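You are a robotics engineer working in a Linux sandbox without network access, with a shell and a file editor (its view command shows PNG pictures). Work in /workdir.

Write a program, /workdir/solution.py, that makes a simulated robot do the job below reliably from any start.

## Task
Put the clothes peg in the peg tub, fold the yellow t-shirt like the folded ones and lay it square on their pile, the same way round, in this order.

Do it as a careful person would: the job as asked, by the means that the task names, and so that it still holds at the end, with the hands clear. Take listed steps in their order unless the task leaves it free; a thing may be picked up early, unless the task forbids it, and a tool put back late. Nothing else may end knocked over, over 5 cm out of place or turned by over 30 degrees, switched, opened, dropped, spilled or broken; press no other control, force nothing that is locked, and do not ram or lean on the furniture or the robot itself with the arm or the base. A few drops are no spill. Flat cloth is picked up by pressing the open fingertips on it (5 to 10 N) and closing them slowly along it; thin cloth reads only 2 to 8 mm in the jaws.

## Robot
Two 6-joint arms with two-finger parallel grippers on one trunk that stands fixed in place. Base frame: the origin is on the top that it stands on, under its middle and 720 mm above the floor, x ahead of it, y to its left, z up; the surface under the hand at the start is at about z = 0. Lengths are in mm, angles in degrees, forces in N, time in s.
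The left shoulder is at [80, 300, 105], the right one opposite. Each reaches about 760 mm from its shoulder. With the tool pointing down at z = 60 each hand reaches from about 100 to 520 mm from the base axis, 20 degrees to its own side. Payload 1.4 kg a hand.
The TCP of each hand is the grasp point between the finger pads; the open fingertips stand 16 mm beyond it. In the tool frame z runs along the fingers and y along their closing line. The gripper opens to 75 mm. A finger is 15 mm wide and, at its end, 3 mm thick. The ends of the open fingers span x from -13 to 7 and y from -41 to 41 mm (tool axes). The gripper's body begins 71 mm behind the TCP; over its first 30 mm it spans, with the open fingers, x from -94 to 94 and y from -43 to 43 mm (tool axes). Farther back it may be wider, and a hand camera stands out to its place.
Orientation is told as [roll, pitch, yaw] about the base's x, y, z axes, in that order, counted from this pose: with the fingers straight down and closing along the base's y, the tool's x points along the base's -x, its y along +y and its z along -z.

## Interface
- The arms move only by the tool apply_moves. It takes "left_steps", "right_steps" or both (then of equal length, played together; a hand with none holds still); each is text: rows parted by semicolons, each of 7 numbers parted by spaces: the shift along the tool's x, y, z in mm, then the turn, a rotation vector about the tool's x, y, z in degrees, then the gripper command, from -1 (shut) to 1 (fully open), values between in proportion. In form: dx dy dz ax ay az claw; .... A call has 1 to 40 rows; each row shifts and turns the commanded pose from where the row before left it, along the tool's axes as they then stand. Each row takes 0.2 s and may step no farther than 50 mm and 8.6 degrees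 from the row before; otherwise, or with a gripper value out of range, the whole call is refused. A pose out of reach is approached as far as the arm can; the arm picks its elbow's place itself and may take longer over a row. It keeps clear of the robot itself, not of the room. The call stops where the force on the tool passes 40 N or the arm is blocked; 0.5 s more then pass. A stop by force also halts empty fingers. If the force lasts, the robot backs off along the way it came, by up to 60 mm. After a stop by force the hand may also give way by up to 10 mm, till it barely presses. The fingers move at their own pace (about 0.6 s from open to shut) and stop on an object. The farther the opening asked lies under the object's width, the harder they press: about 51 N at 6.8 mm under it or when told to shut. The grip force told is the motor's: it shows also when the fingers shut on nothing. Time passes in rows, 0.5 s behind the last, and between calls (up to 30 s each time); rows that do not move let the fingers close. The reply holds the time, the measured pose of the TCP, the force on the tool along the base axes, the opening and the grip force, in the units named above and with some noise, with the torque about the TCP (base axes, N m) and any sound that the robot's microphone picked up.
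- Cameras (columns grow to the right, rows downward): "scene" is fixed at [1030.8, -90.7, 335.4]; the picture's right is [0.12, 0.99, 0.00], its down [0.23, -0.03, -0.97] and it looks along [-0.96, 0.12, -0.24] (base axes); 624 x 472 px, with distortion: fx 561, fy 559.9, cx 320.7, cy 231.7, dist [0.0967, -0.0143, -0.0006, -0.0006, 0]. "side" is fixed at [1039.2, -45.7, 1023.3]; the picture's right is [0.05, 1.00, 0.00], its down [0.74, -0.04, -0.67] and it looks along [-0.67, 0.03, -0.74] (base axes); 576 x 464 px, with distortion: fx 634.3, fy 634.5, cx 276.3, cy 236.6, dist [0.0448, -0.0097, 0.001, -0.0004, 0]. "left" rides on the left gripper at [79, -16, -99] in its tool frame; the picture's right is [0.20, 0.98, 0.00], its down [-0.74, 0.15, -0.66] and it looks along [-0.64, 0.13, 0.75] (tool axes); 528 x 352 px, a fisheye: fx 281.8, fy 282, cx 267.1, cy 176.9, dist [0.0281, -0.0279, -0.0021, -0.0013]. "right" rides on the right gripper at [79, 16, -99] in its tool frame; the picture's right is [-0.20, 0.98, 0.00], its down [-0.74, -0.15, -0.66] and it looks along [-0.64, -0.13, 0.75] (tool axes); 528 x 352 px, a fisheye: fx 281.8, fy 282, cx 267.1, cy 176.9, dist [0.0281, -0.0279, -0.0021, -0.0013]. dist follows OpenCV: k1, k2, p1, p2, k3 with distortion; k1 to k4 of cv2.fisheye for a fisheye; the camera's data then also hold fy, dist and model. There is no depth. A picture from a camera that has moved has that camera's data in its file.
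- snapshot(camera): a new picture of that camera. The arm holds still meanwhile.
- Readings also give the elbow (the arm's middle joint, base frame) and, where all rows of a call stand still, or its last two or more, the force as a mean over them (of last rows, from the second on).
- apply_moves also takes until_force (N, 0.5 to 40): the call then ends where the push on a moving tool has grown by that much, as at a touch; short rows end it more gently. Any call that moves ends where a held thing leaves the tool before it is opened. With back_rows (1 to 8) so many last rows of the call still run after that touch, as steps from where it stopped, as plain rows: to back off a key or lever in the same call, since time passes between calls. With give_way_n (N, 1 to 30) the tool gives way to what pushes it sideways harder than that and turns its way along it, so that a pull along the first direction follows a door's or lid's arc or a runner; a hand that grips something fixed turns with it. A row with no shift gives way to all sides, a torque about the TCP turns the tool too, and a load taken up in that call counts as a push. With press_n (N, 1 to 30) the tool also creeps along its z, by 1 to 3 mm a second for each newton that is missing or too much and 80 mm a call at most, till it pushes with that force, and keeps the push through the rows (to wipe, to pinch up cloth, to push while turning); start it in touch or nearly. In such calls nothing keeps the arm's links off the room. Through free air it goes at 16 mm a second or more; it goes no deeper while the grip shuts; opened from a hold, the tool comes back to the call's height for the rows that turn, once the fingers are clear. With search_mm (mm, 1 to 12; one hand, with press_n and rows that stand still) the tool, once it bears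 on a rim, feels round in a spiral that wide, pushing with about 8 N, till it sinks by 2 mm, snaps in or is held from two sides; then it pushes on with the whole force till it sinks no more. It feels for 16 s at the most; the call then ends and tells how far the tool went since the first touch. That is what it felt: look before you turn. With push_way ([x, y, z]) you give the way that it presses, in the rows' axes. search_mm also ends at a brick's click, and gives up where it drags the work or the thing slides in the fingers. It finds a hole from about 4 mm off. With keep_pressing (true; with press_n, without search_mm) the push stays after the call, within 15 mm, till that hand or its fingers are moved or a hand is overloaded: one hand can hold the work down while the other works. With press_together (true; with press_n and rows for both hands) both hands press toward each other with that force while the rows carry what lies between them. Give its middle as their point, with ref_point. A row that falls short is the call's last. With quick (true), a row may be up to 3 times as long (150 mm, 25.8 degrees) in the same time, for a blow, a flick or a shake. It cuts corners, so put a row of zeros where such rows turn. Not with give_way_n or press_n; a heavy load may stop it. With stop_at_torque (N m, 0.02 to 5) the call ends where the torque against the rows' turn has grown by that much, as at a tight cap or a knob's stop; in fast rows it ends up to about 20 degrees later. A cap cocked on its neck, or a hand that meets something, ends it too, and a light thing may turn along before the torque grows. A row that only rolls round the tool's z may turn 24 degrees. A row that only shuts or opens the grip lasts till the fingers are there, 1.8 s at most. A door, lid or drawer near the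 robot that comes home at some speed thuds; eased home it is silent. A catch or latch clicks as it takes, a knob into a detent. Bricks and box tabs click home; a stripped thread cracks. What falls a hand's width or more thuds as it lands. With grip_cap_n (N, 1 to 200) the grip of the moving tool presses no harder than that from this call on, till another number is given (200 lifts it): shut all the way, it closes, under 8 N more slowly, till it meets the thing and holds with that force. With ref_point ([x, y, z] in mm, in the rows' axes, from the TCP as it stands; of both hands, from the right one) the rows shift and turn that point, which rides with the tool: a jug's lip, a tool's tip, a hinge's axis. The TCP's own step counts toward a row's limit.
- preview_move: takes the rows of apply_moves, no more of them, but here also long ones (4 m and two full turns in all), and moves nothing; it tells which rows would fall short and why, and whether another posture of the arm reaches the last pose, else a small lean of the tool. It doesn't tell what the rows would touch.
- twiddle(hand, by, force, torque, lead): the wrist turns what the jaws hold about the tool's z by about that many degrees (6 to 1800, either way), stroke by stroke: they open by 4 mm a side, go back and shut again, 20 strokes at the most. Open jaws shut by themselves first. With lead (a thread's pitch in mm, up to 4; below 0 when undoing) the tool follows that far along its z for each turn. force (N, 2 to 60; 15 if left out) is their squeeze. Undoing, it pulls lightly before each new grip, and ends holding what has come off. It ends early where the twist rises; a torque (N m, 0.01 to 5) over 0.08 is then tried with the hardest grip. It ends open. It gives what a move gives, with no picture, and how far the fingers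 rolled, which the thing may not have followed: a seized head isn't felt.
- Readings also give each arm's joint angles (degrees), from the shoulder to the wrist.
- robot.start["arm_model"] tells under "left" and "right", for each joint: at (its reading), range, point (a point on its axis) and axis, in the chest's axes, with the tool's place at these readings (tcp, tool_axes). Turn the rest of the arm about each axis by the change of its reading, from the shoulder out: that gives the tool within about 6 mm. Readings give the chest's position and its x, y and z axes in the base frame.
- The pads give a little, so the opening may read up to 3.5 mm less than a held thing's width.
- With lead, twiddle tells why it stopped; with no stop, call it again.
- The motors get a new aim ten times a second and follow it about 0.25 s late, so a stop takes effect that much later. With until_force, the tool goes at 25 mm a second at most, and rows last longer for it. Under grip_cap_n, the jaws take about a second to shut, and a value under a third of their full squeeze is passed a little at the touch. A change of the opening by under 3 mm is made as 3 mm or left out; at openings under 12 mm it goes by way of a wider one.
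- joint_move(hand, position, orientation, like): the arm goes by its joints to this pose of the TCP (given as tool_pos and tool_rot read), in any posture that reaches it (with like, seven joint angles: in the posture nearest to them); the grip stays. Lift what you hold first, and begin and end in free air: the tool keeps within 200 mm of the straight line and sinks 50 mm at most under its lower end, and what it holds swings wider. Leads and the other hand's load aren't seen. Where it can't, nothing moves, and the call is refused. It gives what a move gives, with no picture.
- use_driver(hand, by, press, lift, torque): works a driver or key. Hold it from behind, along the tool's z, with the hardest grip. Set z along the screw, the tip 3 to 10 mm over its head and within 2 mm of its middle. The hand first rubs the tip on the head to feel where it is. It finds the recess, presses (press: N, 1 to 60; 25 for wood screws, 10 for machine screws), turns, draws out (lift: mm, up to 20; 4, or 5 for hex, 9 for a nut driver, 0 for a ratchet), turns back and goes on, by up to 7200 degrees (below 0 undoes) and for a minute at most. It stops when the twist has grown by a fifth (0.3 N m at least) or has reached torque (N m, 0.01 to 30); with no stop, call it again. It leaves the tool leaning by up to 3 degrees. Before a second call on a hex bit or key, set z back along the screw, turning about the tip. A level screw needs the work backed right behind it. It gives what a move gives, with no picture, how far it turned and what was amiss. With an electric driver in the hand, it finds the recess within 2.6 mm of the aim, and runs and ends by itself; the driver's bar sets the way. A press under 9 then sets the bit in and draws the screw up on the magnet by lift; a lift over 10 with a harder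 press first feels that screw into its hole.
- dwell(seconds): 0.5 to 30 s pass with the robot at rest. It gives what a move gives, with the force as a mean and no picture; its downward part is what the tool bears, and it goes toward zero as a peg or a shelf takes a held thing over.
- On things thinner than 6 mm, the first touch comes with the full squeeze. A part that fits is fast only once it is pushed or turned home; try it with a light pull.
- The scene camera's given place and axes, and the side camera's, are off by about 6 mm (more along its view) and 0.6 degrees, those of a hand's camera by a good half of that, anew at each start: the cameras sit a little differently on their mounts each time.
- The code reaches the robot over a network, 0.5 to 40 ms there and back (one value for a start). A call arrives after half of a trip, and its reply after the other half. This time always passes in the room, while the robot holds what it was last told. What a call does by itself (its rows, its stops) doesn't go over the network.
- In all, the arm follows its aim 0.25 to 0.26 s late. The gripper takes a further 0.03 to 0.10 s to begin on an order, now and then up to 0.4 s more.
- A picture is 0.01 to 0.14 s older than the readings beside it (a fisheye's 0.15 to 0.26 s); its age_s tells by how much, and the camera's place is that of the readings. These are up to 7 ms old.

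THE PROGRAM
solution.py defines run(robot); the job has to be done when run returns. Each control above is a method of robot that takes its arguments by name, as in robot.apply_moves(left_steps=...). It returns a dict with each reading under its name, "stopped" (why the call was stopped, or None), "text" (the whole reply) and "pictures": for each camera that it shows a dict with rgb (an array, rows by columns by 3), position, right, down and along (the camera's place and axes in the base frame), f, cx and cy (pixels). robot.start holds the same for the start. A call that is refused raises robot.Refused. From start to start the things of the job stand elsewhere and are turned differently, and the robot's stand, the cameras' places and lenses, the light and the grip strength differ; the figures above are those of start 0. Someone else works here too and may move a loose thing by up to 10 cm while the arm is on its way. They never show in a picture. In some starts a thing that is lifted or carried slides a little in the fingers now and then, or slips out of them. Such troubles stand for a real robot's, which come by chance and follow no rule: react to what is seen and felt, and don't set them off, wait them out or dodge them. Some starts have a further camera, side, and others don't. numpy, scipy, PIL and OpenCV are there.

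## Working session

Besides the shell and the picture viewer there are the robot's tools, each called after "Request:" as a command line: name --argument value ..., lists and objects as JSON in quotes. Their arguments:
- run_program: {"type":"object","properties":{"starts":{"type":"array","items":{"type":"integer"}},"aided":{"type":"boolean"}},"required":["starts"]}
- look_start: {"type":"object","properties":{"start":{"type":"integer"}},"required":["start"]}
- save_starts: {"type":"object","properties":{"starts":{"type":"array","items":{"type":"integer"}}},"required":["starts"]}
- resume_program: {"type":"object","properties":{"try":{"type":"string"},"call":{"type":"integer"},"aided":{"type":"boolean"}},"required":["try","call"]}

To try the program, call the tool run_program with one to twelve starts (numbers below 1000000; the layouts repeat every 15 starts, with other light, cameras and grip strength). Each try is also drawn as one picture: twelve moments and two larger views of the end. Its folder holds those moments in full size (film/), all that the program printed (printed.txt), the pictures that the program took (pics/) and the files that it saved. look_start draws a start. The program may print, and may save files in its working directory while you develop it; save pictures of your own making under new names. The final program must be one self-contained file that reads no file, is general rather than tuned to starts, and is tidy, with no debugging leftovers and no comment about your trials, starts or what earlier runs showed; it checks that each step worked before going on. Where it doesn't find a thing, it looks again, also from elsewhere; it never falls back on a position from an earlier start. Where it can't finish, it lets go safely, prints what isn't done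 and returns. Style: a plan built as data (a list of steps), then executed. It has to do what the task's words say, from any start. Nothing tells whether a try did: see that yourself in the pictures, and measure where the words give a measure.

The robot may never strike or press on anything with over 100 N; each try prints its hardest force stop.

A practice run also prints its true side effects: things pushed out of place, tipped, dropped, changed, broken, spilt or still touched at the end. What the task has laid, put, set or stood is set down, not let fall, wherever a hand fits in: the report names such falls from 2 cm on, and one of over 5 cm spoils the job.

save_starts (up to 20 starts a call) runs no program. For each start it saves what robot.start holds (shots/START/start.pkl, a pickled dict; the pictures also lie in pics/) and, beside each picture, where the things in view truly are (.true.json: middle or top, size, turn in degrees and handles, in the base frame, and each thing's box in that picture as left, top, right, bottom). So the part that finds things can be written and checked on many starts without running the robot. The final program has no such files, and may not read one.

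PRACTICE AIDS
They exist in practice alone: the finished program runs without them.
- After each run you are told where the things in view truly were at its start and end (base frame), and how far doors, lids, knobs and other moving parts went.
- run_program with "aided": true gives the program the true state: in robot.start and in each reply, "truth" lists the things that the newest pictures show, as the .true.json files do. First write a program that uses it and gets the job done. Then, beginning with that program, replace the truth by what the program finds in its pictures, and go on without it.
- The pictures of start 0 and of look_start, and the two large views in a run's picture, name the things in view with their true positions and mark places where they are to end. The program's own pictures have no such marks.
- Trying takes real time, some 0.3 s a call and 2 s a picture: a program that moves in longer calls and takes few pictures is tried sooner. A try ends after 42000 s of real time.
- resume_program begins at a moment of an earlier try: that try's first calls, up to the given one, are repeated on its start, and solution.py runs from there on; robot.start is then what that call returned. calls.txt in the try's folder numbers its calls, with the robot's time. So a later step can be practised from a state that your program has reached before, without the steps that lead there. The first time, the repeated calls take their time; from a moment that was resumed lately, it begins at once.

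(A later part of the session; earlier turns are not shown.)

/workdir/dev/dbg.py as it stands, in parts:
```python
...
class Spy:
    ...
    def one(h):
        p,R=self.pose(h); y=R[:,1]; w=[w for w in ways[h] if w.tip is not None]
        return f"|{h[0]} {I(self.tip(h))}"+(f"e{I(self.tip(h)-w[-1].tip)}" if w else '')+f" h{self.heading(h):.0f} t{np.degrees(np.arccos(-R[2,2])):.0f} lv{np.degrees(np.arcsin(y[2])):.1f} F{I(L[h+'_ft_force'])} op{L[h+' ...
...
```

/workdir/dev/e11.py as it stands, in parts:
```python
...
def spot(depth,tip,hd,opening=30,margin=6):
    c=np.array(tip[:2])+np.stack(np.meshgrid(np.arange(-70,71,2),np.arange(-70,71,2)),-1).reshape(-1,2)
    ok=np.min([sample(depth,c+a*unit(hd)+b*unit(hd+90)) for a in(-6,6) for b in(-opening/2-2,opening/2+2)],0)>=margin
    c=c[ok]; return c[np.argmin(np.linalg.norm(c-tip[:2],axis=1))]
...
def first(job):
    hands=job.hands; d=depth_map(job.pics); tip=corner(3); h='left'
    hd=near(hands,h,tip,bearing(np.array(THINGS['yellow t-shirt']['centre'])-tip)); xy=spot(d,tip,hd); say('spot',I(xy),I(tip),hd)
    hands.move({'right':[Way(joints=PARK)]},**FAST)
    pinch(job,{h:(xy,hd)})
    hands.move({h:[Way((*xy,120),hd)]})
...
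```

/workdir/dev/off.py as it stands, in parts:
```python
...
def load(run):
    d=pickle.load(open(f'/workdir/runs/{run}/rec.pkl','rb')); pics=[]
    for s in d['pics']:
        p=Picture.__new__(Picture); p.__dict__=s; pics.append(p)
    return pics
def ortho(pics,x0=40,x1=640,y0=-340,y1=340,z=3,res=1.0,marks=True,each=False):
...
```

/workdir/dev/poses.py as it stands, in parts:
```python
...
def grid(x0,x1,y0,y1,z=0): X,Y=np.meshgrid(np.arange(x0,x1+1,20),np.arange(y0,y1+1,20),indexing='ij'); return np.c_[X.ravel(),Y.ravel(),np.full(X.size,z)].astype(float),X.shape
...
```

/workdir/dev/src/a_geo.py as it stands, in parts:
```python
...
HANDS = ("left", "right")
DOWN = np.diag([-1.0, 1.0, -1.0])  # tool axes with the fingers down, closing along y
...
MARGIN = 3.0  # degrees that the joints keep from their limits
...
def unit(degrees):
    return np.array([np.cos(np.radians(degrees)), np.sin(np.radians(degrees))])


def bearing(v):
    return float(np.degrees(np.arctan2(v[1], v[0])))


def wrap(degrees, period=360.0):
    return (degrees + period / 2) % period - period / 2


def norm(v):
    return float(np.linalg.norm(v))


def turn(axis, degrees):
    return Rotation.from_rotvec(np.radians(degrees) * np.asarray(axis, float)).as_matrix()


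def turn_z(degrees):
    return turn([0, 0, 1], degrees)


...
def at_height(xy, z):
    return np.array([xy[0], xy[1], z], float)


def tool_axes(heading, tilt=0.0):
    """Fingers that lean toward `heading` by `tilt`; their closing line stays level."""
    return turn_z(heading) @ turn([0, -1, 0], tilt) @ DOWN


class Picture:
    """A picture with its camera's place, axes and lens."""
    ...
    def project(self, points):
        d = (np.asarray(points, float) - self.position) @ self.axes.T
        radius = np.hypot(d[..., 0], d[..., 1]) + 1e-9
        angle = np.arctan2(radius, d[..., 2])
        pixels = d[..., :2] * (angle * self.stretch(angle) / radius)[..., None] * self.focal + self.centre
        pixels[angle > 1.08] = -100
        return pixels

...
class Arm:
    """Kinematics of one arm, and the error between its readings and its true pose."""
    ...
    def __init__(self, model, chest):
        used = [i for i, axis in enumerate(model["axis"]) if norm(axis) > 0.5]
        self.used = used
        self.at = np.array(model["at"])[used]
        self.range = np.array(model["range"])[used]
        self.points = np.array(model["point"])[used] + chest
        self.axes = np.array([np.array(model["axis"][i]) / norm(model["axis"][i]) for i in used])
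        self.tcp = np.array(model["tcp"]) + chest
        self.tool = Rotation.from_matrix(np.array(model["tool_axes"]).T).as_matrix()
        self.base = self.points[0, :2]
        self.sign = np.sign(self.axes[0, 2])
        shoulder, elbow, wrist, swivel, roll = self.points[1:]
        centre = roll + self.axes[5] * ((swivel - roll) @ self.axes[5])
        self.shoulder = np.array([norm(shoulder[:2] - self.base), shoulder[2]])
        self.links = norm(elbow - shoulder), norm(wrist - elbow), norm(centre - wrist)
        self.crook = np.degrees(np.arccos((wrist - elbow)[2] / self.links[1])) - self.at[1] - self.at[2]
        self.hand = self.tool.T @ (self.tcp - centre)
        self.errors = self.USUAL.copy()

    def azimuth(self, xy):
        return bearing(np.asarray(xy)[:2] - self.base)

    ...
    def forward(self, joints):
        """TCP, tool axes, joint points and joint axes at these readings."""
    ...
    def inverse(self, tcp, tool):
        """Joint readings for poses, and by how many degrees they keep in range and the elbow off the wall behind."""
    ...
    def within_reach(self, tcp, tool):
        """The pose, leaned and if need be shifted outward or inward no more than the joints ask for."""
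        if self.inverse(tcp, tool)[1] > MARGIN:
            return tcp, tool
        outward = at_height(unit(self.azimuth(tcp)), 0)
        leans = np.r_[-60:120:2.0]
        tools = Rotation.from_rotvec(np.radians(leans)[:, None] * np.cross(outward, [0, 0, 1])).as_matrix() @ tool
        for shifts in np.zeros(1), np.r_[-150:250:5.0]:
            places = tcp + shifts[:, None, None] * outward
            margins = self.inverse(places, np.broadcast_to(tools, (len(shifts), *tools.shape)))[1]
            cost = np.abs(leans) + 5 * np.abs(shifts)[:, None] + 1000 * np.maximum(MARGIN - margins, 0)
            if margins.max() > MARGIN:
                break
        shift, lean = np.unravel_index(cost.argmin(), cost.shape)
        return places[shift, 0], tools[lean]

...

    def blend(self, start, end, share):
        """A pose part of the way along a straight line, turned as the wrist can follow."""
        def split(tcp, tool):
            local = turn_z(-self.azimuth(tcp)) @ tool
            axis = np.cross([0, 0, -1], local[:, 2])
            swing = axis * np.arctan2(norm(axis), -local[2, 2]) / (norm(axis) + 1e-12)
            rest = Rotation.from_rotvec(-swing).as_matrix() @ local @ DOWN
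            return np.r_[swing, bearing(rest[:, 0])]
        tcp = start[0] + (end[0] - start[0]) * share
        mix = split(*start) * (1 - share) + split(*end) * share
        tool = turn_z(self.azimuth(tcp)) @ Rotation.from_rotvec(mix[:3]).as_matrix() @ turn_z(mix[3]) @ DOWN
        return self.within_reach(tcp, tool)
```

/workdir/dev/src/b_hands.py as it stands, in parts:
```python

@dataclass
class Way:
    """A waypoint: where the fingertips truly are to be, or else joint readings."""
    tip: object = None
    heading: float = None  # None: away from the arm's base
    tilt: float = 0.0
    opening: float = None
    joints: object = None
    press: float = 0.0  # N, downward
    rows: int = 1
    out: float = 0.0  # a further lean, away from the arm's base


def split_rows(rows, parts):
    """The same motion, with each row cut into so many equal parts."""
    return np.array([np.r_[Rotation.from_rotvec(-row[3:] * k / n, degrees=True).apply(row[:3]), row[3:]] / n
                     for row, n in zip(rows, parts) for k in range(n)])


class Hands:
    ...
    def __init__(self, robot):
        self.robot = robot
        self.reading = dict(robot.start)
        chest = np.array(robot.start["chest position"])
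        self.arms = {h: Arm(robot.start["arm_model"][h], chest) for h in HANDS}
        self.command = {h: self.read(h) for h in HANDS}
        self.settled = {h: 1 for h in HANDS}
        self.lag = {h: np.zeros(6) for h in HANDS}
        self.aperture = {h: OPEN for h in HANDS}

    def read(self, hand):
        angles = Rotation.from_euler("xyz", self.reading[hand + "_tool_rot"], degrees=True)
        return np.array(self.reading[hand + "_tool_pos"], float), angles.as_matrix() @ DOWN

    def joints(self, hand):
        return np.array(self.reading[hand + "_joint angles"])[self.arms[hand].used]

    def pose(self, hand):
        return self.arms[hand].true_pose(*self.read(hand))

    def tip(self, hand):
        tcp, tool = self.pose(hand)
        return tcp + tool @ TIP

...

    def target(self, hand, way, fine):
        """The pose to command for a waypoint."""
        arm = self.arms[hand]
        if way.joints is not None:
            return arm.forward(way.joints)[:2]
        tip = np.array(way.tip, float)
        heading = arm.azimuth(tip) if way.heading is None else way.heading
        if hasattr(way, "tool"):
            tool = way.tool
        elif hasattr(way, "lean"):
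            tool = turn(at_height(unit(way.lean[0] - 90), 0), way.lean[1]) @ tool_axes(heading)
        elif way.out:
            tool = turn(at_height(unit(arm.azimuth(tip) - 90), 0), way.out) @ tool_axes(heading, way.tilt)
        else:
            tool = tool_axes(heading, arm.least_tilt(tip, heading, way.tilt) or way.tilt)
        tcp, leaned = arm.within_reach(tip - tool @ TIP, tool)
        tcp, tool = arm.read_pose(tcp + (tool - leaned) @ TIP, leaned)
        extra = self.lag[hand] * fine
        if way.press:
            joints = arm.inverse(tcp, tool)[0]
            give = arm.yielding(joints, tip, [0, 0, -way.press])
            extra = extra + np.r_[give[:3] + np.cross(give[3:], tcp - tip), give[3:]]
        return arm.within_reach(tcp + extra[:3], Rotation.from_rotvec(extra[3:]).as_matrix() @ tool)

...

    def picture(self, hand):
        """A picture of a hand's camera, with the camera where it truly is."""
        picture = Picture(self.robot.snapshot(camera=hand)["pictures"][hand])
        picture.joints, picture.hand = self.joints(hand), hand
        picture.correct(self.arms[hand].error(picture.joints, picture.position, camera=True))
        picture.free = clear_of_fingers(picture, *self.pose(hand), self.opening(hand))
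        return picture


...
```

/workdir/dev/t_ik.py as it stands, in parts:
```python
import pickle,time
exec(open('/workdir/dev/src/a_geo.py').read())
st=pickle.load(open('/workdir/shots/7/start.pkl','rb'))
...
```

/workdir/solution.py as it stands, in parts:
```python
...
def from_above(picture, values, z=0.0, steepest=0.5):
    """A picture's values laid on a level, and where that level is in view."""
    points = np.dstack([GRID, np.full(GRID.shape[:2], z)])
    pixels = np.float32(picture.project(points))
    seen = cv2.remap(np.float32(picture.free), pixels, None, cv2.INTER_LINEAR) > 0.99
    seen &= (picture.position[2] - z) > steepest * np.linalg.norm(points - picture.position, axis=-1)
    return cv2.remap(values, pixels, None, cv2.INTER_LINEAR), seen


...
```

View /workdir/view/a.png

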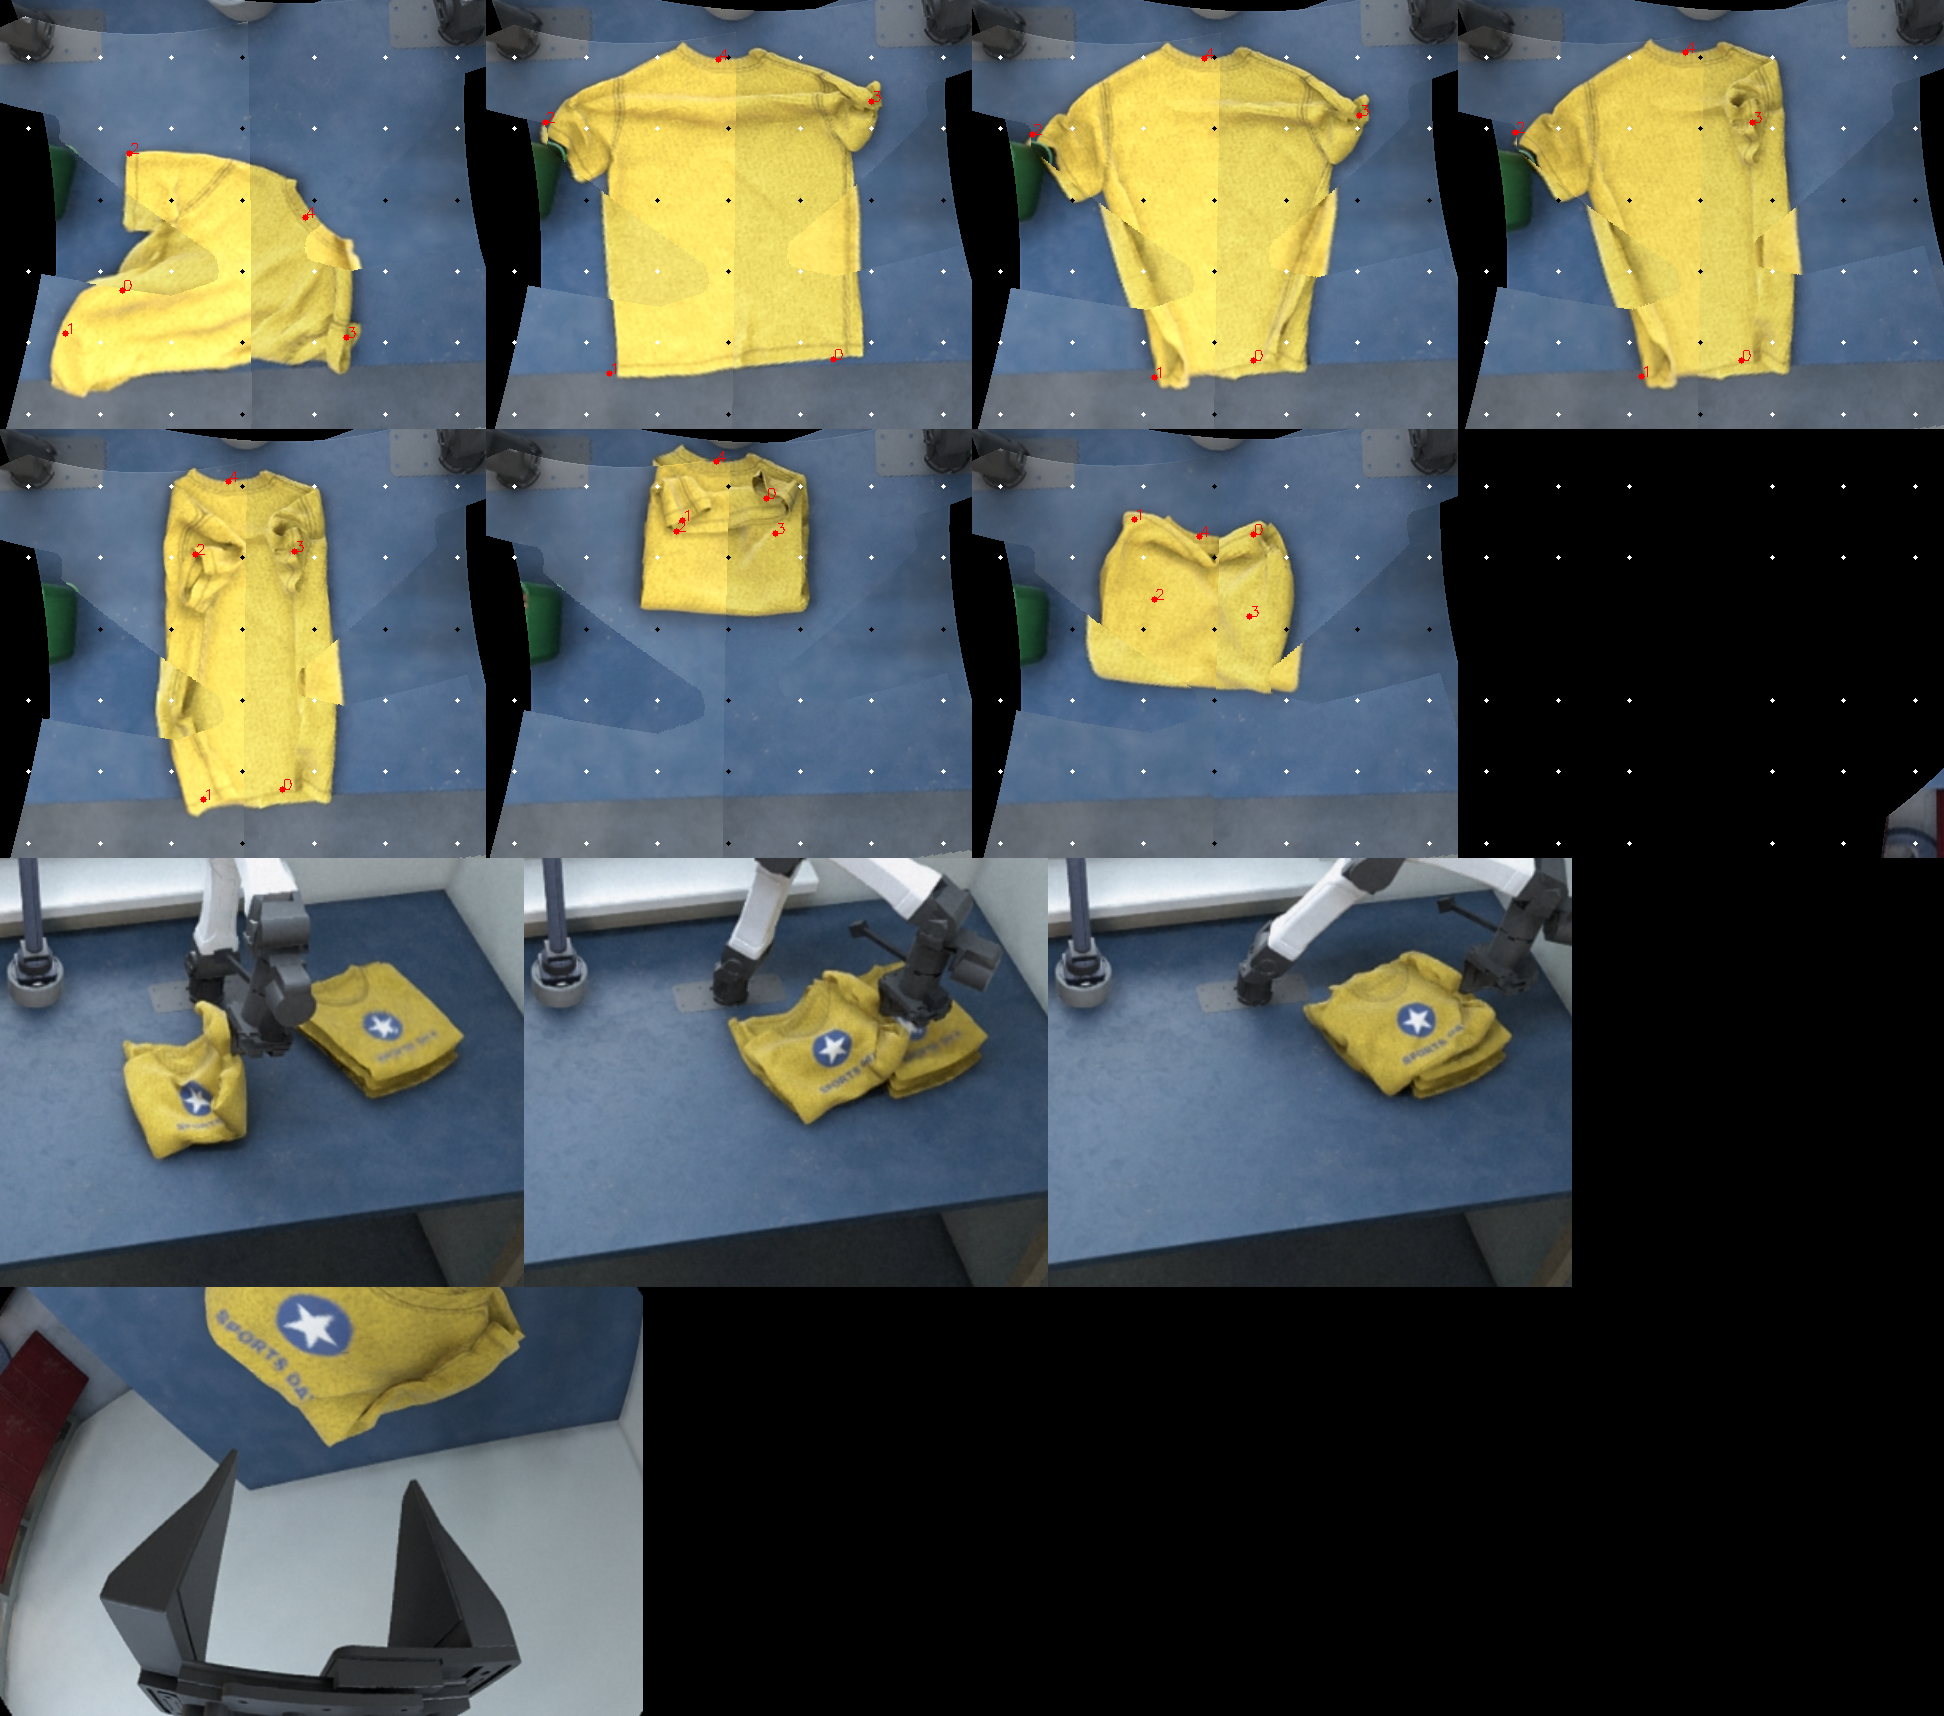

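```bash
cd /workdir; cat dev/cam.py; python3 - <<'E'
exec(open('/workdir/dev/off.py').read())
st=pickle.load(open('shots/0/start.pkl','rb')); ch=np.array(st['chest position'])
A={h:Arm(st['arm_model'][h],ch) for h in HANDS}
print(A['left'].range.tolist(),A['left'].links,A['left'].hand,A['left'].crook,A['left'].shoulder)
CALIB=[[-4,13,39,36,34,-103],[20,28,30,80,94,-107],[17,10,79,83,99,-88],[60,-29,120,72,146,-109],[52,-36,84,59,124,110],[-77,0,59,84,67,95],[-4,30,65,81,49,96],[-15,-12,93,74,31,78]]
for q in CALIB:
    t,R,P,_=A['left'].forward(q); c=t+R@[79,-16,-99]; al=R@[-.64,.13,.75]
    print(q,'tcp',t.round(),'cam',c.round(),'along',al.round(2),'wrist',P[4].round())
for s in range(15):
    st=pickle.load(open(f'shots/{s}/start.pkl','rb')); sc=st['pictures']['scene']
    print(s,np.round(st['left_tool_pos']),np.round(st['left_tool_rot']),np.round(st['right_tool_pos']),np.round(st['right_tool_rot']),np.round(sc['position']),np.round(sc['along'],2),round(sc['f']),list(st['pictures']))
E
python3 - <<'E'
exec(open('/workdir/dev/off.py').read())
ims=[]
for s in [30,31,37,40,44,39]:
    p=load(f'035_start{s}'); ims.append(ortho(p,-160,640,-760,900,res=2.5,marks=False))
cv2.imwrite('/workdir/view/a.png',np.vstack([np.hstack(ims[:3]),np.hstack(ims[3:])]))
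E
```

```text
import numpy as np, cv2, json, pickle
def load(path):
    c=json.load(open(path+'.json')); c={k:(np.array(v) if isinstance(v,list) else v) for k,v in c.items()}
    c['rgb']=cv2.imread(path+'.png')[...,::-1].copy(); return c
def project(c,P):
    d=(np.asarray(P,float)-c['position'])@np.array([c['right'],c['down'],c['along']]).T
    k=c['dist']
    if c['model']=='fisheye':
        r=np.hypot(d[...,0],d[...,1])+1e-9; t=np.arctan2(r,d[...,2]); t2=t*t
        s=t*(1+t2*(k[0]+t2*(k[1]+t2*(k[2]+t2*k[3]))))/r
        x,y=d[...,0]*s,d[...,1]*s; ok=t<1.25
    else:
        z=np.maximum(d[...,2],1e-6); a,b=d[...,0]/z,d[...,1]/z; r2=a*a+b*b
        s=1+r2*(k[0]+r2*(k[1]+r2*k[4]))
        x=a*s+2*k[2]*a*b+k[3]*(r2+2*a*a); y=b*s+k[2]*(r2+2*b*b)+2*k[3]*a*b; ok=(d[...,2]>0)&(r2<1.2)
    uv=np.stack([x*c['f']+c['cx'],y*c['fy']+c['cy']],-1); uv[~ok]=-1e3
    return uv
def ortho(c,x=(-150,650),y=(-650,950),res=2.,z=0):
    X,Y=np.meshgrid(np.arange(x[0],x[1],res),np.arange(y[0],y[1],res),indexing='ij')
    uv=project(c,np.stack([X,Y,np.full_like(X,z)],-1)).astype(np.float32)
    return cv2.remap(c['rgb'],uv[...,0],uv[...,1],cv2.INTER_LINEAR)
[[-148.0, 173.0], [-88.0, 118.0], [2.0, 175.0], [-88.0, 88.0], [2.0, 178.0], [-118.0, 118.0]] (264.03236544029977, 252.2243842295982, 74.01406099380966) [4.39886846e+01 5.35473548e-02 1.66304541e+02] -13.77588980408278 [ 20.00099998 105.2       ]
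[-4, 13, 39, 36, 34, -103] tcp [504. 217. 578.] cam [507. 344. 580.] along [-0.05 -0.99 -0.02] wrist [367. 321. 603.]
[20, 28, 30, 80, 94, -107] tcp [537. 183. 352.] cam [502. 274. 434.] along [ 0.25 -0.73 -0.63] wrist [434. 163. 491.]
[17, 10, 79, 83, 99, -88] tcp [406. 267. 200.] cam [391. 336. 307.] along [ 0.11 -0.57 -0.81] wrist [403. 195. 362.]
[60, -29, 120, 72, 146, -109] tcp [295. 215. 269.] cam [249. 219. 389.] along [ 0.32 -0.04 -0.94] wrist [158. 129. 333.]
[52, -36, 84, 59, 124, 110] tcp [251. 150. 473.] cam [145. 104. 526.] along [ 0.82  0.39 -0.42] wrist [115. 230. 544.]
[-77, 0, 59, 84, 67, 95] tcp [236. 596. 381.] cam [256. 535. 492.] along [-0.18  0.47 -0.86] wrist [122. 568. 512.]
[-4, 30, 65, 81, 49, 96] tcp [486. 187. 202.] cam [501. 195. 329.] along [-0.13 -0.03 -0.99] wrist [505. 331. 301.]
[-15, -12, 93, 74, 31, 78] tcp [335. 203. 346.] cam [275. 232. 454.] along [ 0.47 -0.19 -0.85] wrist [316. 368. 411.]
0 [398. 296. 114.] [-0.  1.  0.] [ 396. -297.  121.] [0. 2. 0.] [1031.  -91.  335.] [-0.96  0.12 -0.24] 561 ['scene', 'right', 'left', 'side']
1 [400. 296. 109.] [-0.  1. -0.] [ 399. -296.  119.] [ 0.  2. -0.] [ 947. -210.  421.] [-0.92  0.19 -0.35] 602 ['scene', 'right', 'left', 'side']
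2 [397. 297. 112.] [-0.  1.  0.] [ 399. -296.  118.] [0. 2. 0.] [984.  78. 376.] [-0.95 -0.1  -0.28] 533 ['scene', 'right', 'left', 'side']
3 [396. 297. 112.] [-0.  2.  0.] [ 399. -296.  119.] [0. 2. 0.] [1003.   19.  323.] [-0.98 -0.03 -0.19] 525 ['scene', 'right', 'left', 'side']
4 [398. 296. 111.] [-0.  1.  0.] [ 399. -296.  117.] [0. 2. 0.] [ 920. -444.  451.] [-0.77  0.48 -0.42] 512 ['scene', 'right', 'left', 'side']
5 [392. 296. 116.] [-0.  2.  0.] [ 396. -297.  121.] [0. 2. 1.] [1321.  123.  446.] [-0.96 -0.12 -0.24] 630 ['scene', 'right', 'left', 'side']
6 [399. 296. 123.] [-0.  1.  0.] [ 397. -296.  125.] [ 0.  2. -0.] [1286.  188.  501.] [-0.94 -0.18 -0.31] 630 ['scene', 'right', 'left', 'side']
7 [398. 297. 113.] [-0.  1.  0.] [ 188. -630.  119.] [-1.  0. -0.] [996. 222. 564.] [-0.82 -0.41 -0.39] 630 ['scene', 'right', 'left', 'side']
8 [397. 296. 104.] [-0.  1.  0.] [ 400. -296.  117.] [ 0.  1. -0.] [1120.   71.  340.] [-0.97 -0.12 -0.21] 574 ['scene', 'right', 'left', 'side']
9 [398. 296. 109.] [-0.  1.  0.] [ 400. -297.  116.] [0. 1. 1.] [990. 204. 350.] [-0.93 -0.27 -0.24] 568 ['scene', 'right', 'left', 'side']
10 [399. 296. 114.] [-0.  1.  0.] [ 397. -298.  121.] [0. 2. 1.] [ 931. -153.  472.] [-0.91  0.11 -0.4 ] 613 ['scene', 'right', 'left', 'side']
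11 [398. 297. 113.] [-0.  1.  0.] [ 398. -297.  120.] [ 0.  2. -0.] [1070. -140.  354.] [-0.95  0.17 -0.26] 605 ['scene', 'right', 'left', 'side']
12 [399. 297. 115.] [-0.  1.  0.] [ 396. -296.  122.] [ 0.  2. -0.] [978.  54. 442.] [-0.92 -0.07 -0.37] 549 ['scene', 'right', 'left', 'side']
13 [399. 296. 118.] [-0.  1.  0.] [ 397. -296.  125.] [ 0.  2. -0.] [983.  74. 506.] [-0.89 -0.13 -0.43] 630 ['scene', 'right', 'left', 'side']
14 [396. 296. 109.] [-0.  2.  0.] [ 400. -297.  117.] [ 0.  1. -0.] [1014.  241.  321.] [-0.93 -0.32 -0.16] 579 ['scene', 'right', 'left', 'side']
```

View /workdir/view/a.png

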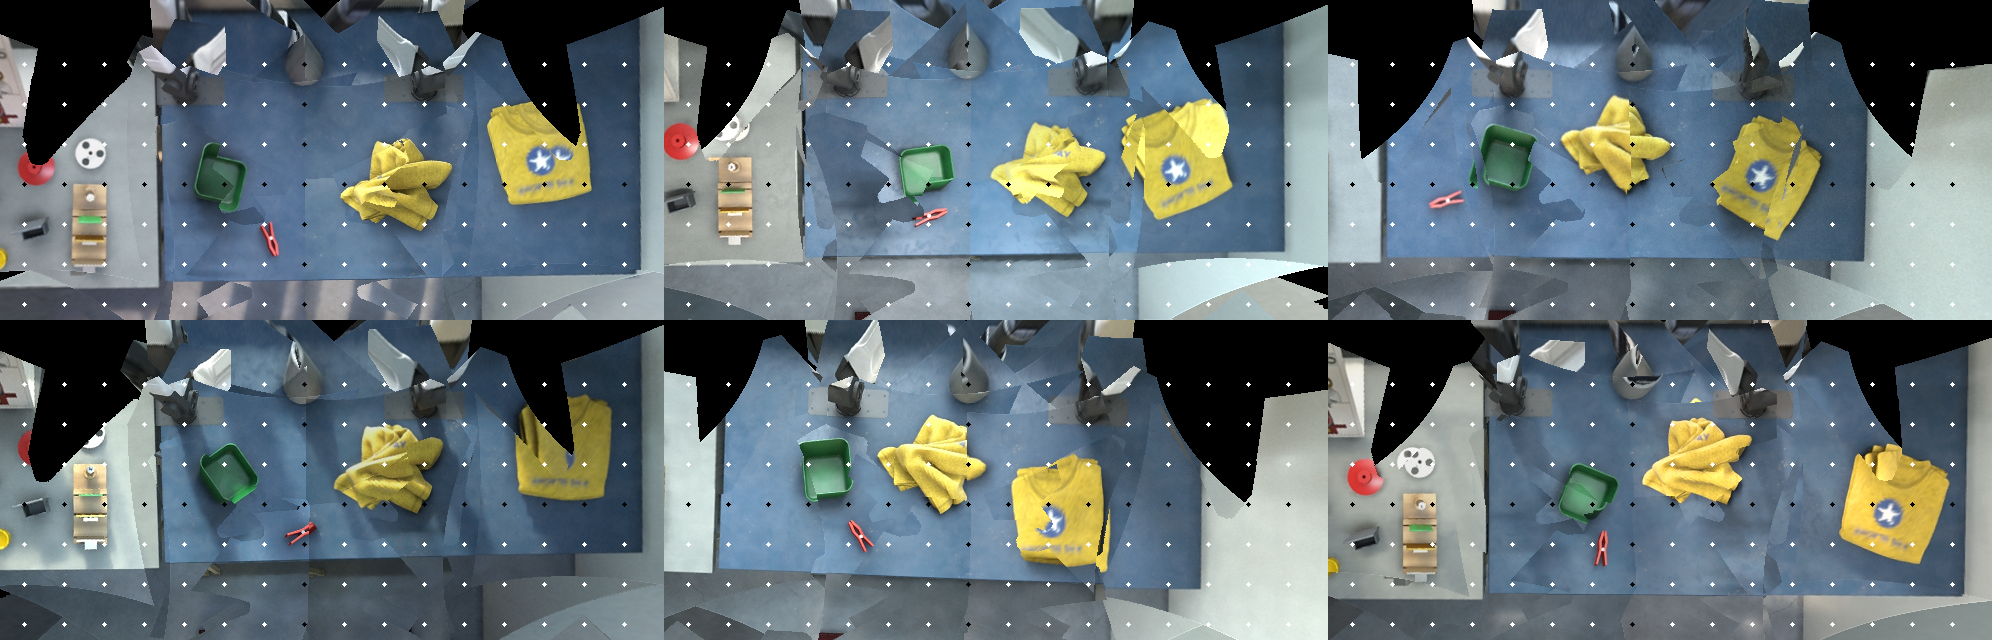

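```bash
cd /workdir; python3 - <<'E'
exec(open('/workdir/dev/off.py').read())
ims=[]
for r in ['025','026']:
    p=load(r+'_start12'); groups=[]
    for q in p:
        if groups and q.call==groups[-1][-1].call+1: groups[-1].append(q)
        else: groups.append([q])
    for g in groups[:1]: ims.append(ortho(g,20,620,-340,340,res=1.6))
H=ims[0].shape[0]
for f in ['025_start12/pics/*side.png','027_start12/pics/1[12]*side.png']:
  for f in sorted(glob.glob('runs/'+f))[:3]:
    i=cv2.imread(f)[90:420,100:500]
    ims.append(cv2.resize(i,(int(i.shape[1]*H/i.shape[0]),H)))
rows=[[]]
for i in ims:
    if sum(j.shape[1] for j in rows[-1])+i.shape[1]>1900: rows.append([])
    rows[-1].append(i)
rows=[np.hstack(r) for r in rows]; W=max(r.shape[1] for r in rows)
im=np.vstack([np.pad(r,((0,0),(0,W-r.shape[1]),(0,0))) for r in rows]); cv2.imwrite('view/a.png',im[:,:2000])
E
```

```text
(no output)
```

View /workdir/view/a.png

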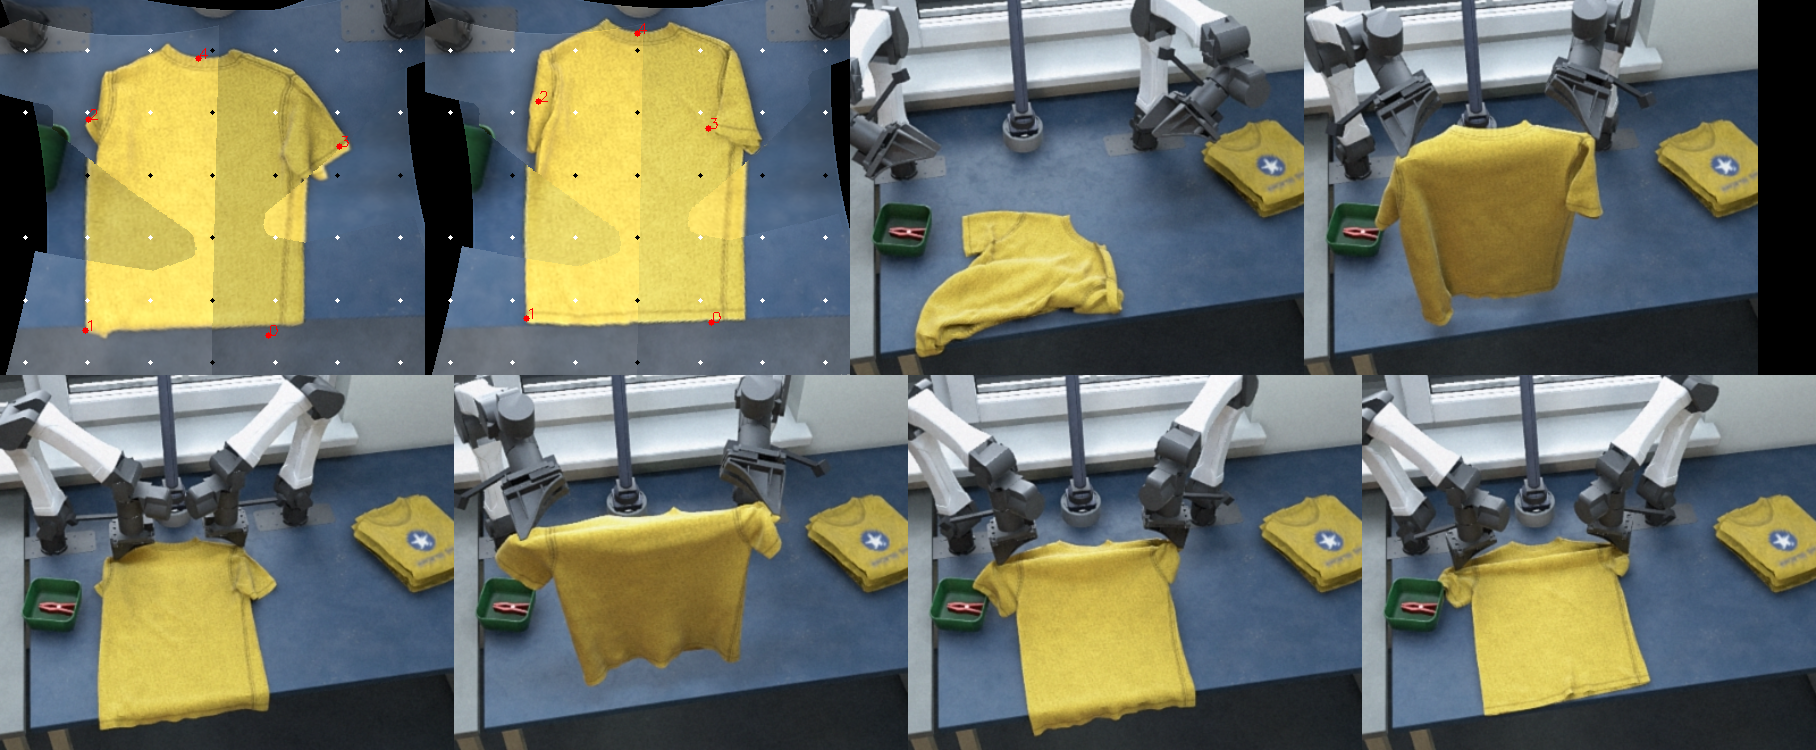

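```bash
cd /workdir; mkdir -p dev/old && cp -r dev/src dev/old/src1 && mv dev/e[0-9]*.py dev/lib*.py dev/ba*.py dev/fit?.py dev/poses*.py dev/old/; python3 - <<'E'
import re
p='/workdir/dev/src/a_geo.py'; s=open(p).read()
s=s.replace('''def tool_axes(heading, tilt=0.0):
    """Fingers that lean toward `heading` by `tilt`; their closing line stays level."""
    return turn_z(heading) @ turn([0, -1, 0], tilt) @ DOWN
''','''def tool_axes(heading, tilt=0.0, lean=0.0, roll=0.0):
    """Jaws that close across `heading`, their fingers swung toward it by `tilt` and to its left by `lean`."""
    angles = np.stack(np.broadcast_arrays(heading, -np.asarray(tilt), lean), -1)
    return Rotation.from_euler("ZYX", angles, degrees=True).as_matrix() @ DOWN @ turn_z(roll)


def swung(tool, toward, degrees):
    """The tool with its fingers swung toward a bearing."""
    return turn(at_height(unit(toward - 90), 0), degrees) @ tool


@dataclass
class Box:
    """A rectangle on a level; its first size runs along its heading."""
    middle: np.ndarray
    heading: float
    size: np.ndarray
    top: float = 0.0

    @property
    def axes(self):
        return np.array([unit(self.heading), unit(self.heading + 90)])

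    def point(self, along, across):
        return self.middle + np.stack(np.broadcast_arrays(along, across), -1) @ self.axes

    def local(self, xy):
        return (np.asarray(xy)[..., :2] - self.middle) @ self.axes.T

    def corners(self, grow=0.0):
        return self.point(*(np.array([[-1, -1], [1, -1], [1, 1], [-1, 1]]) * (self.size / 2 + grow)).T)

    def outside(self, xy):
        """How far points lie outside; below zero they are inside."""
        return (np.abs(self.local(xy)) - self.size / 2).max(-1)

    def facing(self, heading, period=90):
        """The same rectangle, with the heading nearest to the given one."""
        turned = heading + wrap(self.heading - heading, period)
        swapped = round((turned - self.heading) / 90) % 2
        return replace(self, heading=turned, size=self.size[::-1] if swapped else self.size)

    @classmethod
    def round(cls, points, top=0.0):
        """The smallest rectangle round some points, headed along its longer side."""
        middle, size, heading = cv2.minAreaRect(np.float32(points))
        box = cls(np.array(middle), heading, np.array(size), top)
        return box.facing(heading + 90 * (size[1] > size[0]))
''')
s=re.sub(r'    def least_tilt\(self.*?\n\n    def blend','    def blend',s,flags=re.S)
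s=s.replace('''        """The pose, leaned and if need be shifted outward or inward no more than the joints ask for."""
        if self.inverse(tcp, tool)[1] > MARGIN:
''','''        """The pose, rolled, leaned and if need be shifted outward or inward no more than the joints ask for."""
        roll = self.inverse(tcp, tool)[0][5]
        tool = tool @ turn_z(self.roll_sign * (np.clip(roll, *(self.range[5] + [MARGIN + 1, -MARGIN - 1])) - roll))
        if self.inverse(tcp, tool)[1] > MARGIN:
''')
s=s.replace('''        self.errors = self.USUAL.copy()
''','''        self.roll_sign = np.sign(self.axes[5] @ self.tool[:, 2])
        self.errors = self.USUAL.copy()
''')
open(p,'w').write(s)
p='/workdir/dev/src/b_hands.py'; s=open(p).read()
a=s.index('@dataclass\nclass Way'); b=s.index('def split_rows')
s=s[:a]+'''@dataclass
class Way:
    """A waypoint: where the fingertips and the tool's axes truly are to be, or else joint readings."""
    tip: object = None
    tool: object = None
    opening: float = None
    joints: object = None
    press: float = 0.0  # N, downward
    rows: int = 1


def way(xy, z, heading, tilt=0.0, lean=0.0, roll=0.0, **more):
    return Way(at_height(xy, z), tool_axes(heading, tilt, lean, roll), **more)


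'''+s[b:]
a=s.index('        tip = np.array(way.tip, float)\n'); b=s.index('        tcp, leaned = ')
s=s[:a]+'        tip, tool = way.tip, way.tool\n'+s[b:]
s=s.replace('''    def target(self, hand, way, fine):''','''    def shifted(self, hand, shift, **more):
        """A waypoint beside the hand's present place."""
        return Way(self.tip(hand) + shift, self.pose(hand)[1], **more)

    def aloft(self, hand, xy, z, heading, **more):
        """A waypoint with the fingers swung outward as far as suits the height."""
        swing = np.interp(z, [40, 220, 400, 480, 600], [0, 28, 62, 80, 95])
        return Way(at_height(xy, z), swung(tool_axes(heading), self.arms[hand].azimuth(xy), swing), **more)

    def target(self, hand, way, fine):''')
s=s.replace('''        picture.joints, picture.hand = self.joints(hand), hand
''','''        picture.joints, picture.hand = self.joints(hand), hand
''')
s=s.replace('''    def picture(self, hand):''','''    def vantage(self, hand, spot, height, table, offset=(0.0, 0.0)):
        """Joint readings that put the camera over a spot, with the spot clear of the fingers in its picture."""
        arm, (position, axes) = self.arms[hand], self.mounts[hand]
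        eye = at_height(spot[:2] + np.asarray(offset), spot[2] + height)
        gaze = (spot - eye) / norm(spot - eye)
        tool = Rotation.align_vectors([gaze], [axes[2] - 0.3 * axes[1]])[0]
        tools = (Rotation.from_rotvec(np.radians(np.r_[0:360:6])[:, None] * gaze) * tool).as_matrix()
        tcps = eye - tools @ position
        joints, margin = arm.inverse(tcps, tools)
        wrists = tcps - tools @ arm.hand
        to_wall = np.min([table.size[1] / 2 - table.local(points)[:, 1] for points in (tcps, wrists)], 0)
        cost = np.abs(joints - self.joints(hand)).max(1) + 50 * np.maximum(MARGIN + 5 - margin, 0) + 5 * np.maximum(150 - to_wall, 0)
        best = cost.argmin()
        return arm.inverse(*arm.within_reach(tcps[best], tools[best]))[0]

    def picture(self, hand):''')
s=s.replace('''        self.settled = {h: 1 for h in HANDS}
''','''        self.settled = {h: 1 for h in HANDS}
        self.mounts = {h: self.mount(h, Picture(robot.start["pictures"][h])) for h in HANDS}
''')
s=s.replace('''    def joints(self, hand):''','''    def mount(self, hand, picture):
        """The camera's place and axes in the tool frame."""
        tcp, tool = self.read(hand)
        return (picture.position - tcp) @ tool, picture.axes @ tool

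    def joints(self, hand):''')
open(p,'w').write(s)
E
cat > dev/src/d_vision.py <<'E'


# ---------------------------------------------------------------- seeing the table

CELL = 2.0
CORNER = np.array([-80.0, -760.0])
GRID = np.stack(np.meshgrid(np.arange(370), np.arange(830), indexing="ij"), -1) * CELL + CORNER
PEG_HEIGHT, TUB_HEIGHT = 17.0, 50.0


def to_cells(xy):
    return (np.asarray(xy) - CORNER) / CELL


def sample(grid_values, xy):
    cells = np.moveaxis(to_cells(xy), -1, 0)
    return ndimage.map_coordinates(np.float32(grid_values), cells.reshape(2, -1), order=1, mode="nearest").reshape(cells.shape[1:])


def channels(rgb):
    return np.moveaxis(cv2.GaussianBlur(np.float32(rgb), (0, 0), 0.7), -1, 0)


def yellowness(rgb):
    red, green, blue = channels(rgb)
    return (np.minimum(red, green) - blue) / (np.maximum(red, green) + blue + 20)


def redness(rgb):
    red, green, blue = channels(rgb)
    return (red - np.maximum(green, blue)) / (red + np.maximum(green, blue) + 20)


def greenness(rgb):
    red, green, blue = channels(rgb)
    return (green - np.maximum(red, blue)) / (green + np.maximum(red, blue) + 20)


def blueness(rgb):
    red, _, blue = channels(rgb)
    return (blue - red) / (blue + red + 20)


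def table_coloured(rgb):
    return (blueness(rgb) > 0.14) & (greenness(rgb) < 0.02)


YELLOW, RED, GREEN = (yellowness, 0.13), (redness, 0.17), (greenness, 0.07)


def from_above(picture, values, z=0.0, steepest=0.5, grid=GRID):
    """A picture's values laid on a level, and where that level is in view."""
    points = np.dstack([grid, np.broadcast_to(z, grid.shape[:2])])
    pixels = np.float32(picture.project(points))
    seen = cv2.remap(np.float32(picture.free), pixels, None, cv2.INTER_LINEAR) > 0.99
    seen &= picture.position[2] - z > steepest * np.linalg.norm(points - picture.position, axis=-1)
    return cv2.remap(np.float32(values), pixels, None, cv2.INTER_LINEAR), seen


def coloured(pictures, colour, z):
    """Where a colour lies on a level: some picture shows it and none the bare table. Also where the table is bare."""
    measure, limit = colour
    shown, bare = np.zeros((2, *GRID.shape[:2]), bool)
    for picture in pictures:
        values, seen = from_above(picture, np.dstack([measure(picture.rgb), table_coloured(picture.rgb)]), z)
        shown |= seen & (values[..., 0] > limit)
        bare |= seen & (values[..., 0] <= limit) & (ndimage.maximum_filter(values[..., 1], 7) > 0.5)
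    return shown & ~bare, bare


def disc(radius):
    width = 2 * int(radius / CELL) + 1
    return cv2.getStructuringElement(cv2.MORPH_ELLIPSE, (width, width))


def patches(mask, least):
    """The mask's connected parts of at least this area, holes filled, largest first."""
    labels, count = ndimage.label(ndimage.binary_fill_holes(mask))
    areas = np.bincount(labels.ravel(), minlength=count + 1)[1:] * CELL ** 2
    return [labels == index + 1 for index in np.argsort(-areas) if areas[index] >= least]


def find_table(pictures):
    """The rectangle that holds the most blue and the least of anything else."""
    votes = np.zeros(GRID.shape[:2])
    for picture in pictures:
        values, seen = from_above(picture, np.dstack([blueness(picture.rgb), yellowness(picture.rgb)]))
        seen &= values[..., 1] < YELLOW[1]
        near = seen & (np.abs(GRID - [280, 0]).max(-1) < 300) & (values[..., 0] > 0.14)
        if near.sum() > 1000:
            votes += seen * np.sign(values[..., 0] - 0.62 * np.median(values[near, 0]))
    points, votes = GRID[GRID[..., 0] > 150], np.sign(votes)[GRID[..., 0] > 150]

    def reach(values, weights):
        order = np.argsort(values)
        order = order[values[order] > 0]
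        total = np.cumsum(weights[order])
        return values[order][total.argmax()]

    def fit(heading):
        x, y = (points @ unit(heading), points @ unit(heading + 90))
        front = reach(x, votes * (np.abs(y) < 350))
        left, right = (reach(sign * y, votes * (x < front)) for sign in (1, -1))
        box = Box(np.zeros(2), heading, np.array([front + 100, left + right]))
        box.middle = box.point((front - 100) / 2, (left - right) / 2)
        return votes[box.outside(points) < 0].sum(), box

    return max((fit(heading) for heading in np.r_[-6:6.1:0.5]), key=lambda found: found[0])[1]


def find_peg(pictures, table, z=PEG_HEIGHT / 2):
    mask = coloured(pictures, RED, z)[0] & (table.outside(GRID) < 10)
    for patch in patches(cv2.morphologyEx(np.uint8(mask), cv2.MORPH_CLOSE, disc(7)), 400):
        points = GRID[patch]
        along = np.linalg.eigh(np.cov(points.T))[1][:, 1]
        peg = Box(np.zeros(2), bearing(along), np.zeros(2), PEG_HEIGHT)
        local = peg.local(points)
        peg.middle, peg.size = peg.point((local[:, 0].min() + local[:, 0].max()) / 2, local[:, 1].mean()), np.ptp(local, axis=0)
        if peg.size[0] < 120:
            return peg
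    return None


def find_tub(pictures, table):
    mask = coloured(pictures, GREEN, TUB_HEIGHT)[0] & (table.outside(GRID) < 20)
    for patch in patches(cv2.morphologyEx(np.uint8(mask), cv2.MORPH_CLOSE, disc(9)), 6000):
        return Box.round(GRID[cv2.morphologyEx(np.uint8(patch), cv2.MORPH_OPEN, disc(12)) > 0], TUB_HEIGHT)
    return None


def find_pile(pictures, table, top):
    """The yellow patch that is most like a rectangle, headed from the collar to the fold."""
    mask = ndimage.binary_fill_holes(coloured(pictures, YELLOW, top)[0] & (table.outside(GRID) < 10))
    found = [(Box.round(GRID[patch], top), patch.sum() * CELL ** 2)
             for patch in patches(cv2.morphologyEx(np.uint8(mask), cv2.MORPH_OPEN, disc(45)), 25000)]
    if not found:
        return None
    rough = max(found, key=lambda item: item[1] / item[0].size.prod())[0]
    mask = cv2.morphologyEx(np.uint8(mask & (rough.outside(GRID) < 15)), cv2.MORPH_OPEN, disc(10)) > 0
    return Box.round(GRID[mask], top).facing(0)
E
cat > dev/t_find.py <<'E'
exec(open('/workdir/dev/off.py').read())
import time
for s in [30,31,32,33,34,35,36,37,38,39,40,44]:
    p=load(f'035_start{s}'); T={}
    for q in p: T.update(q.truth)
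    t0=time.time(); tb=find_table(p); t1=time.time(); pg=find_peg(p,tb); tu=find_tub(p,tb); pl=find_pile(p,tb,62.)
    d=lambda b,t,per:f"{np.round(b.middle-t['centre'][:2]).astype(int)} {wrap(b.heading-t['yaw'],per):.0f}° {b.size.round().astype(int)}" if b else None
    c=tb.corners()
    print(s,f'table {tb.heading} {c[1].round()} {c[2].round()}','| peg',d(pg,T['clothes peg'],180),'| tub',d(tu,T['peg tub'],90),'| pile',d(pl,T['folded yellow t-shirt2'],90),f'{t1-t0:.1f} {time.time()-t1:.1f}')
E
python3 dev/t_find.py
```

```text
30 table 1.0 [ 547. -354.] [526. 834.] | peg [2 6] 1° [78 25] | tub [4 4] 1° [112 111] | pile None 1.3 1.7
31 table 1.0 [ 485. -412.] [464. 791.] | peg [-12   1] 0° [76 21] | tub [-13   1] 1° [112 112] | pile [-18  -5] -2° [219 199] 1.2 1.7
32 table -0.5 [ 529. -362.] [539. 825.] | peg [-8 -4] -3° [74 19] | tub [-3  2] -1° [110 108] | pile [ 5 -4] -7° [224 211] 1.3 1.9
33 table -0.5 [ 537. -372.] [547. 830.] | peg [-12  -8] 2° [61 19] | tub [-1 -1] -0° [110 109] | pile [ 9 -2] 2° [232 200] 1.5 1.9
34 table -0.5 [ 526. -364.] [536. 825.] | peg [-8 -1] 2° [77 21] | tub [-9 -1] 0° [109 105] | pile None 1.4 2.0
35 table -0.5 [ 541. -359.] [551. 817.] | peg [ 7 -1] -1° [78 25] | tub [8 1] 1° [115 114] | pile [ 31 -22] 12° [246 158] 1.5 2.1
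36 table 2.0 [ 560. -350.] [518. 853.] | peg [ 8 10] 1° [74 20] | tub [7 2] 3° [109 109] | pile [-12   6] 1° [225 203] 1.5 2.0
37 table -0.5 [ 478. -622.] [489. 582.] | peg [-6 -8] 1° [66 18] | tub [-13  -2] -1° [114 114] | pile [ 1 -3] -2° [225 204] 1.5 2.0
38 table -2.0 [ 518. -380.] [559. 792.] | peg [-20 -17] -2° [75 26] | tub [-13 -11] -0° [112 109] | pile [ 15 -18] -7° [215 213] 1.5 2.1
39 table -0.5 [ 523. -364.] [533. 825.] | peg [-14  -2] 1° [78 25] | tub [-14  -1] -1° [113 112] | pile [-10 -17] -1° [228 231] 1.5 2.0
40 table 1.5 [ 450. -353.] [418. 838.] | peg [-2  7] 1° [76 23] | tub [5 5] 2° [114 109] | pile None 1.4 2.0
44 table -2.0 [ 465. -627.] [507. 570.] | peg [-13 -13] -2° [77 26] | tub [-16  -7] -2° [113 113] | pile [ 7 -8] -1° [220 207] 1.3 1.8
```

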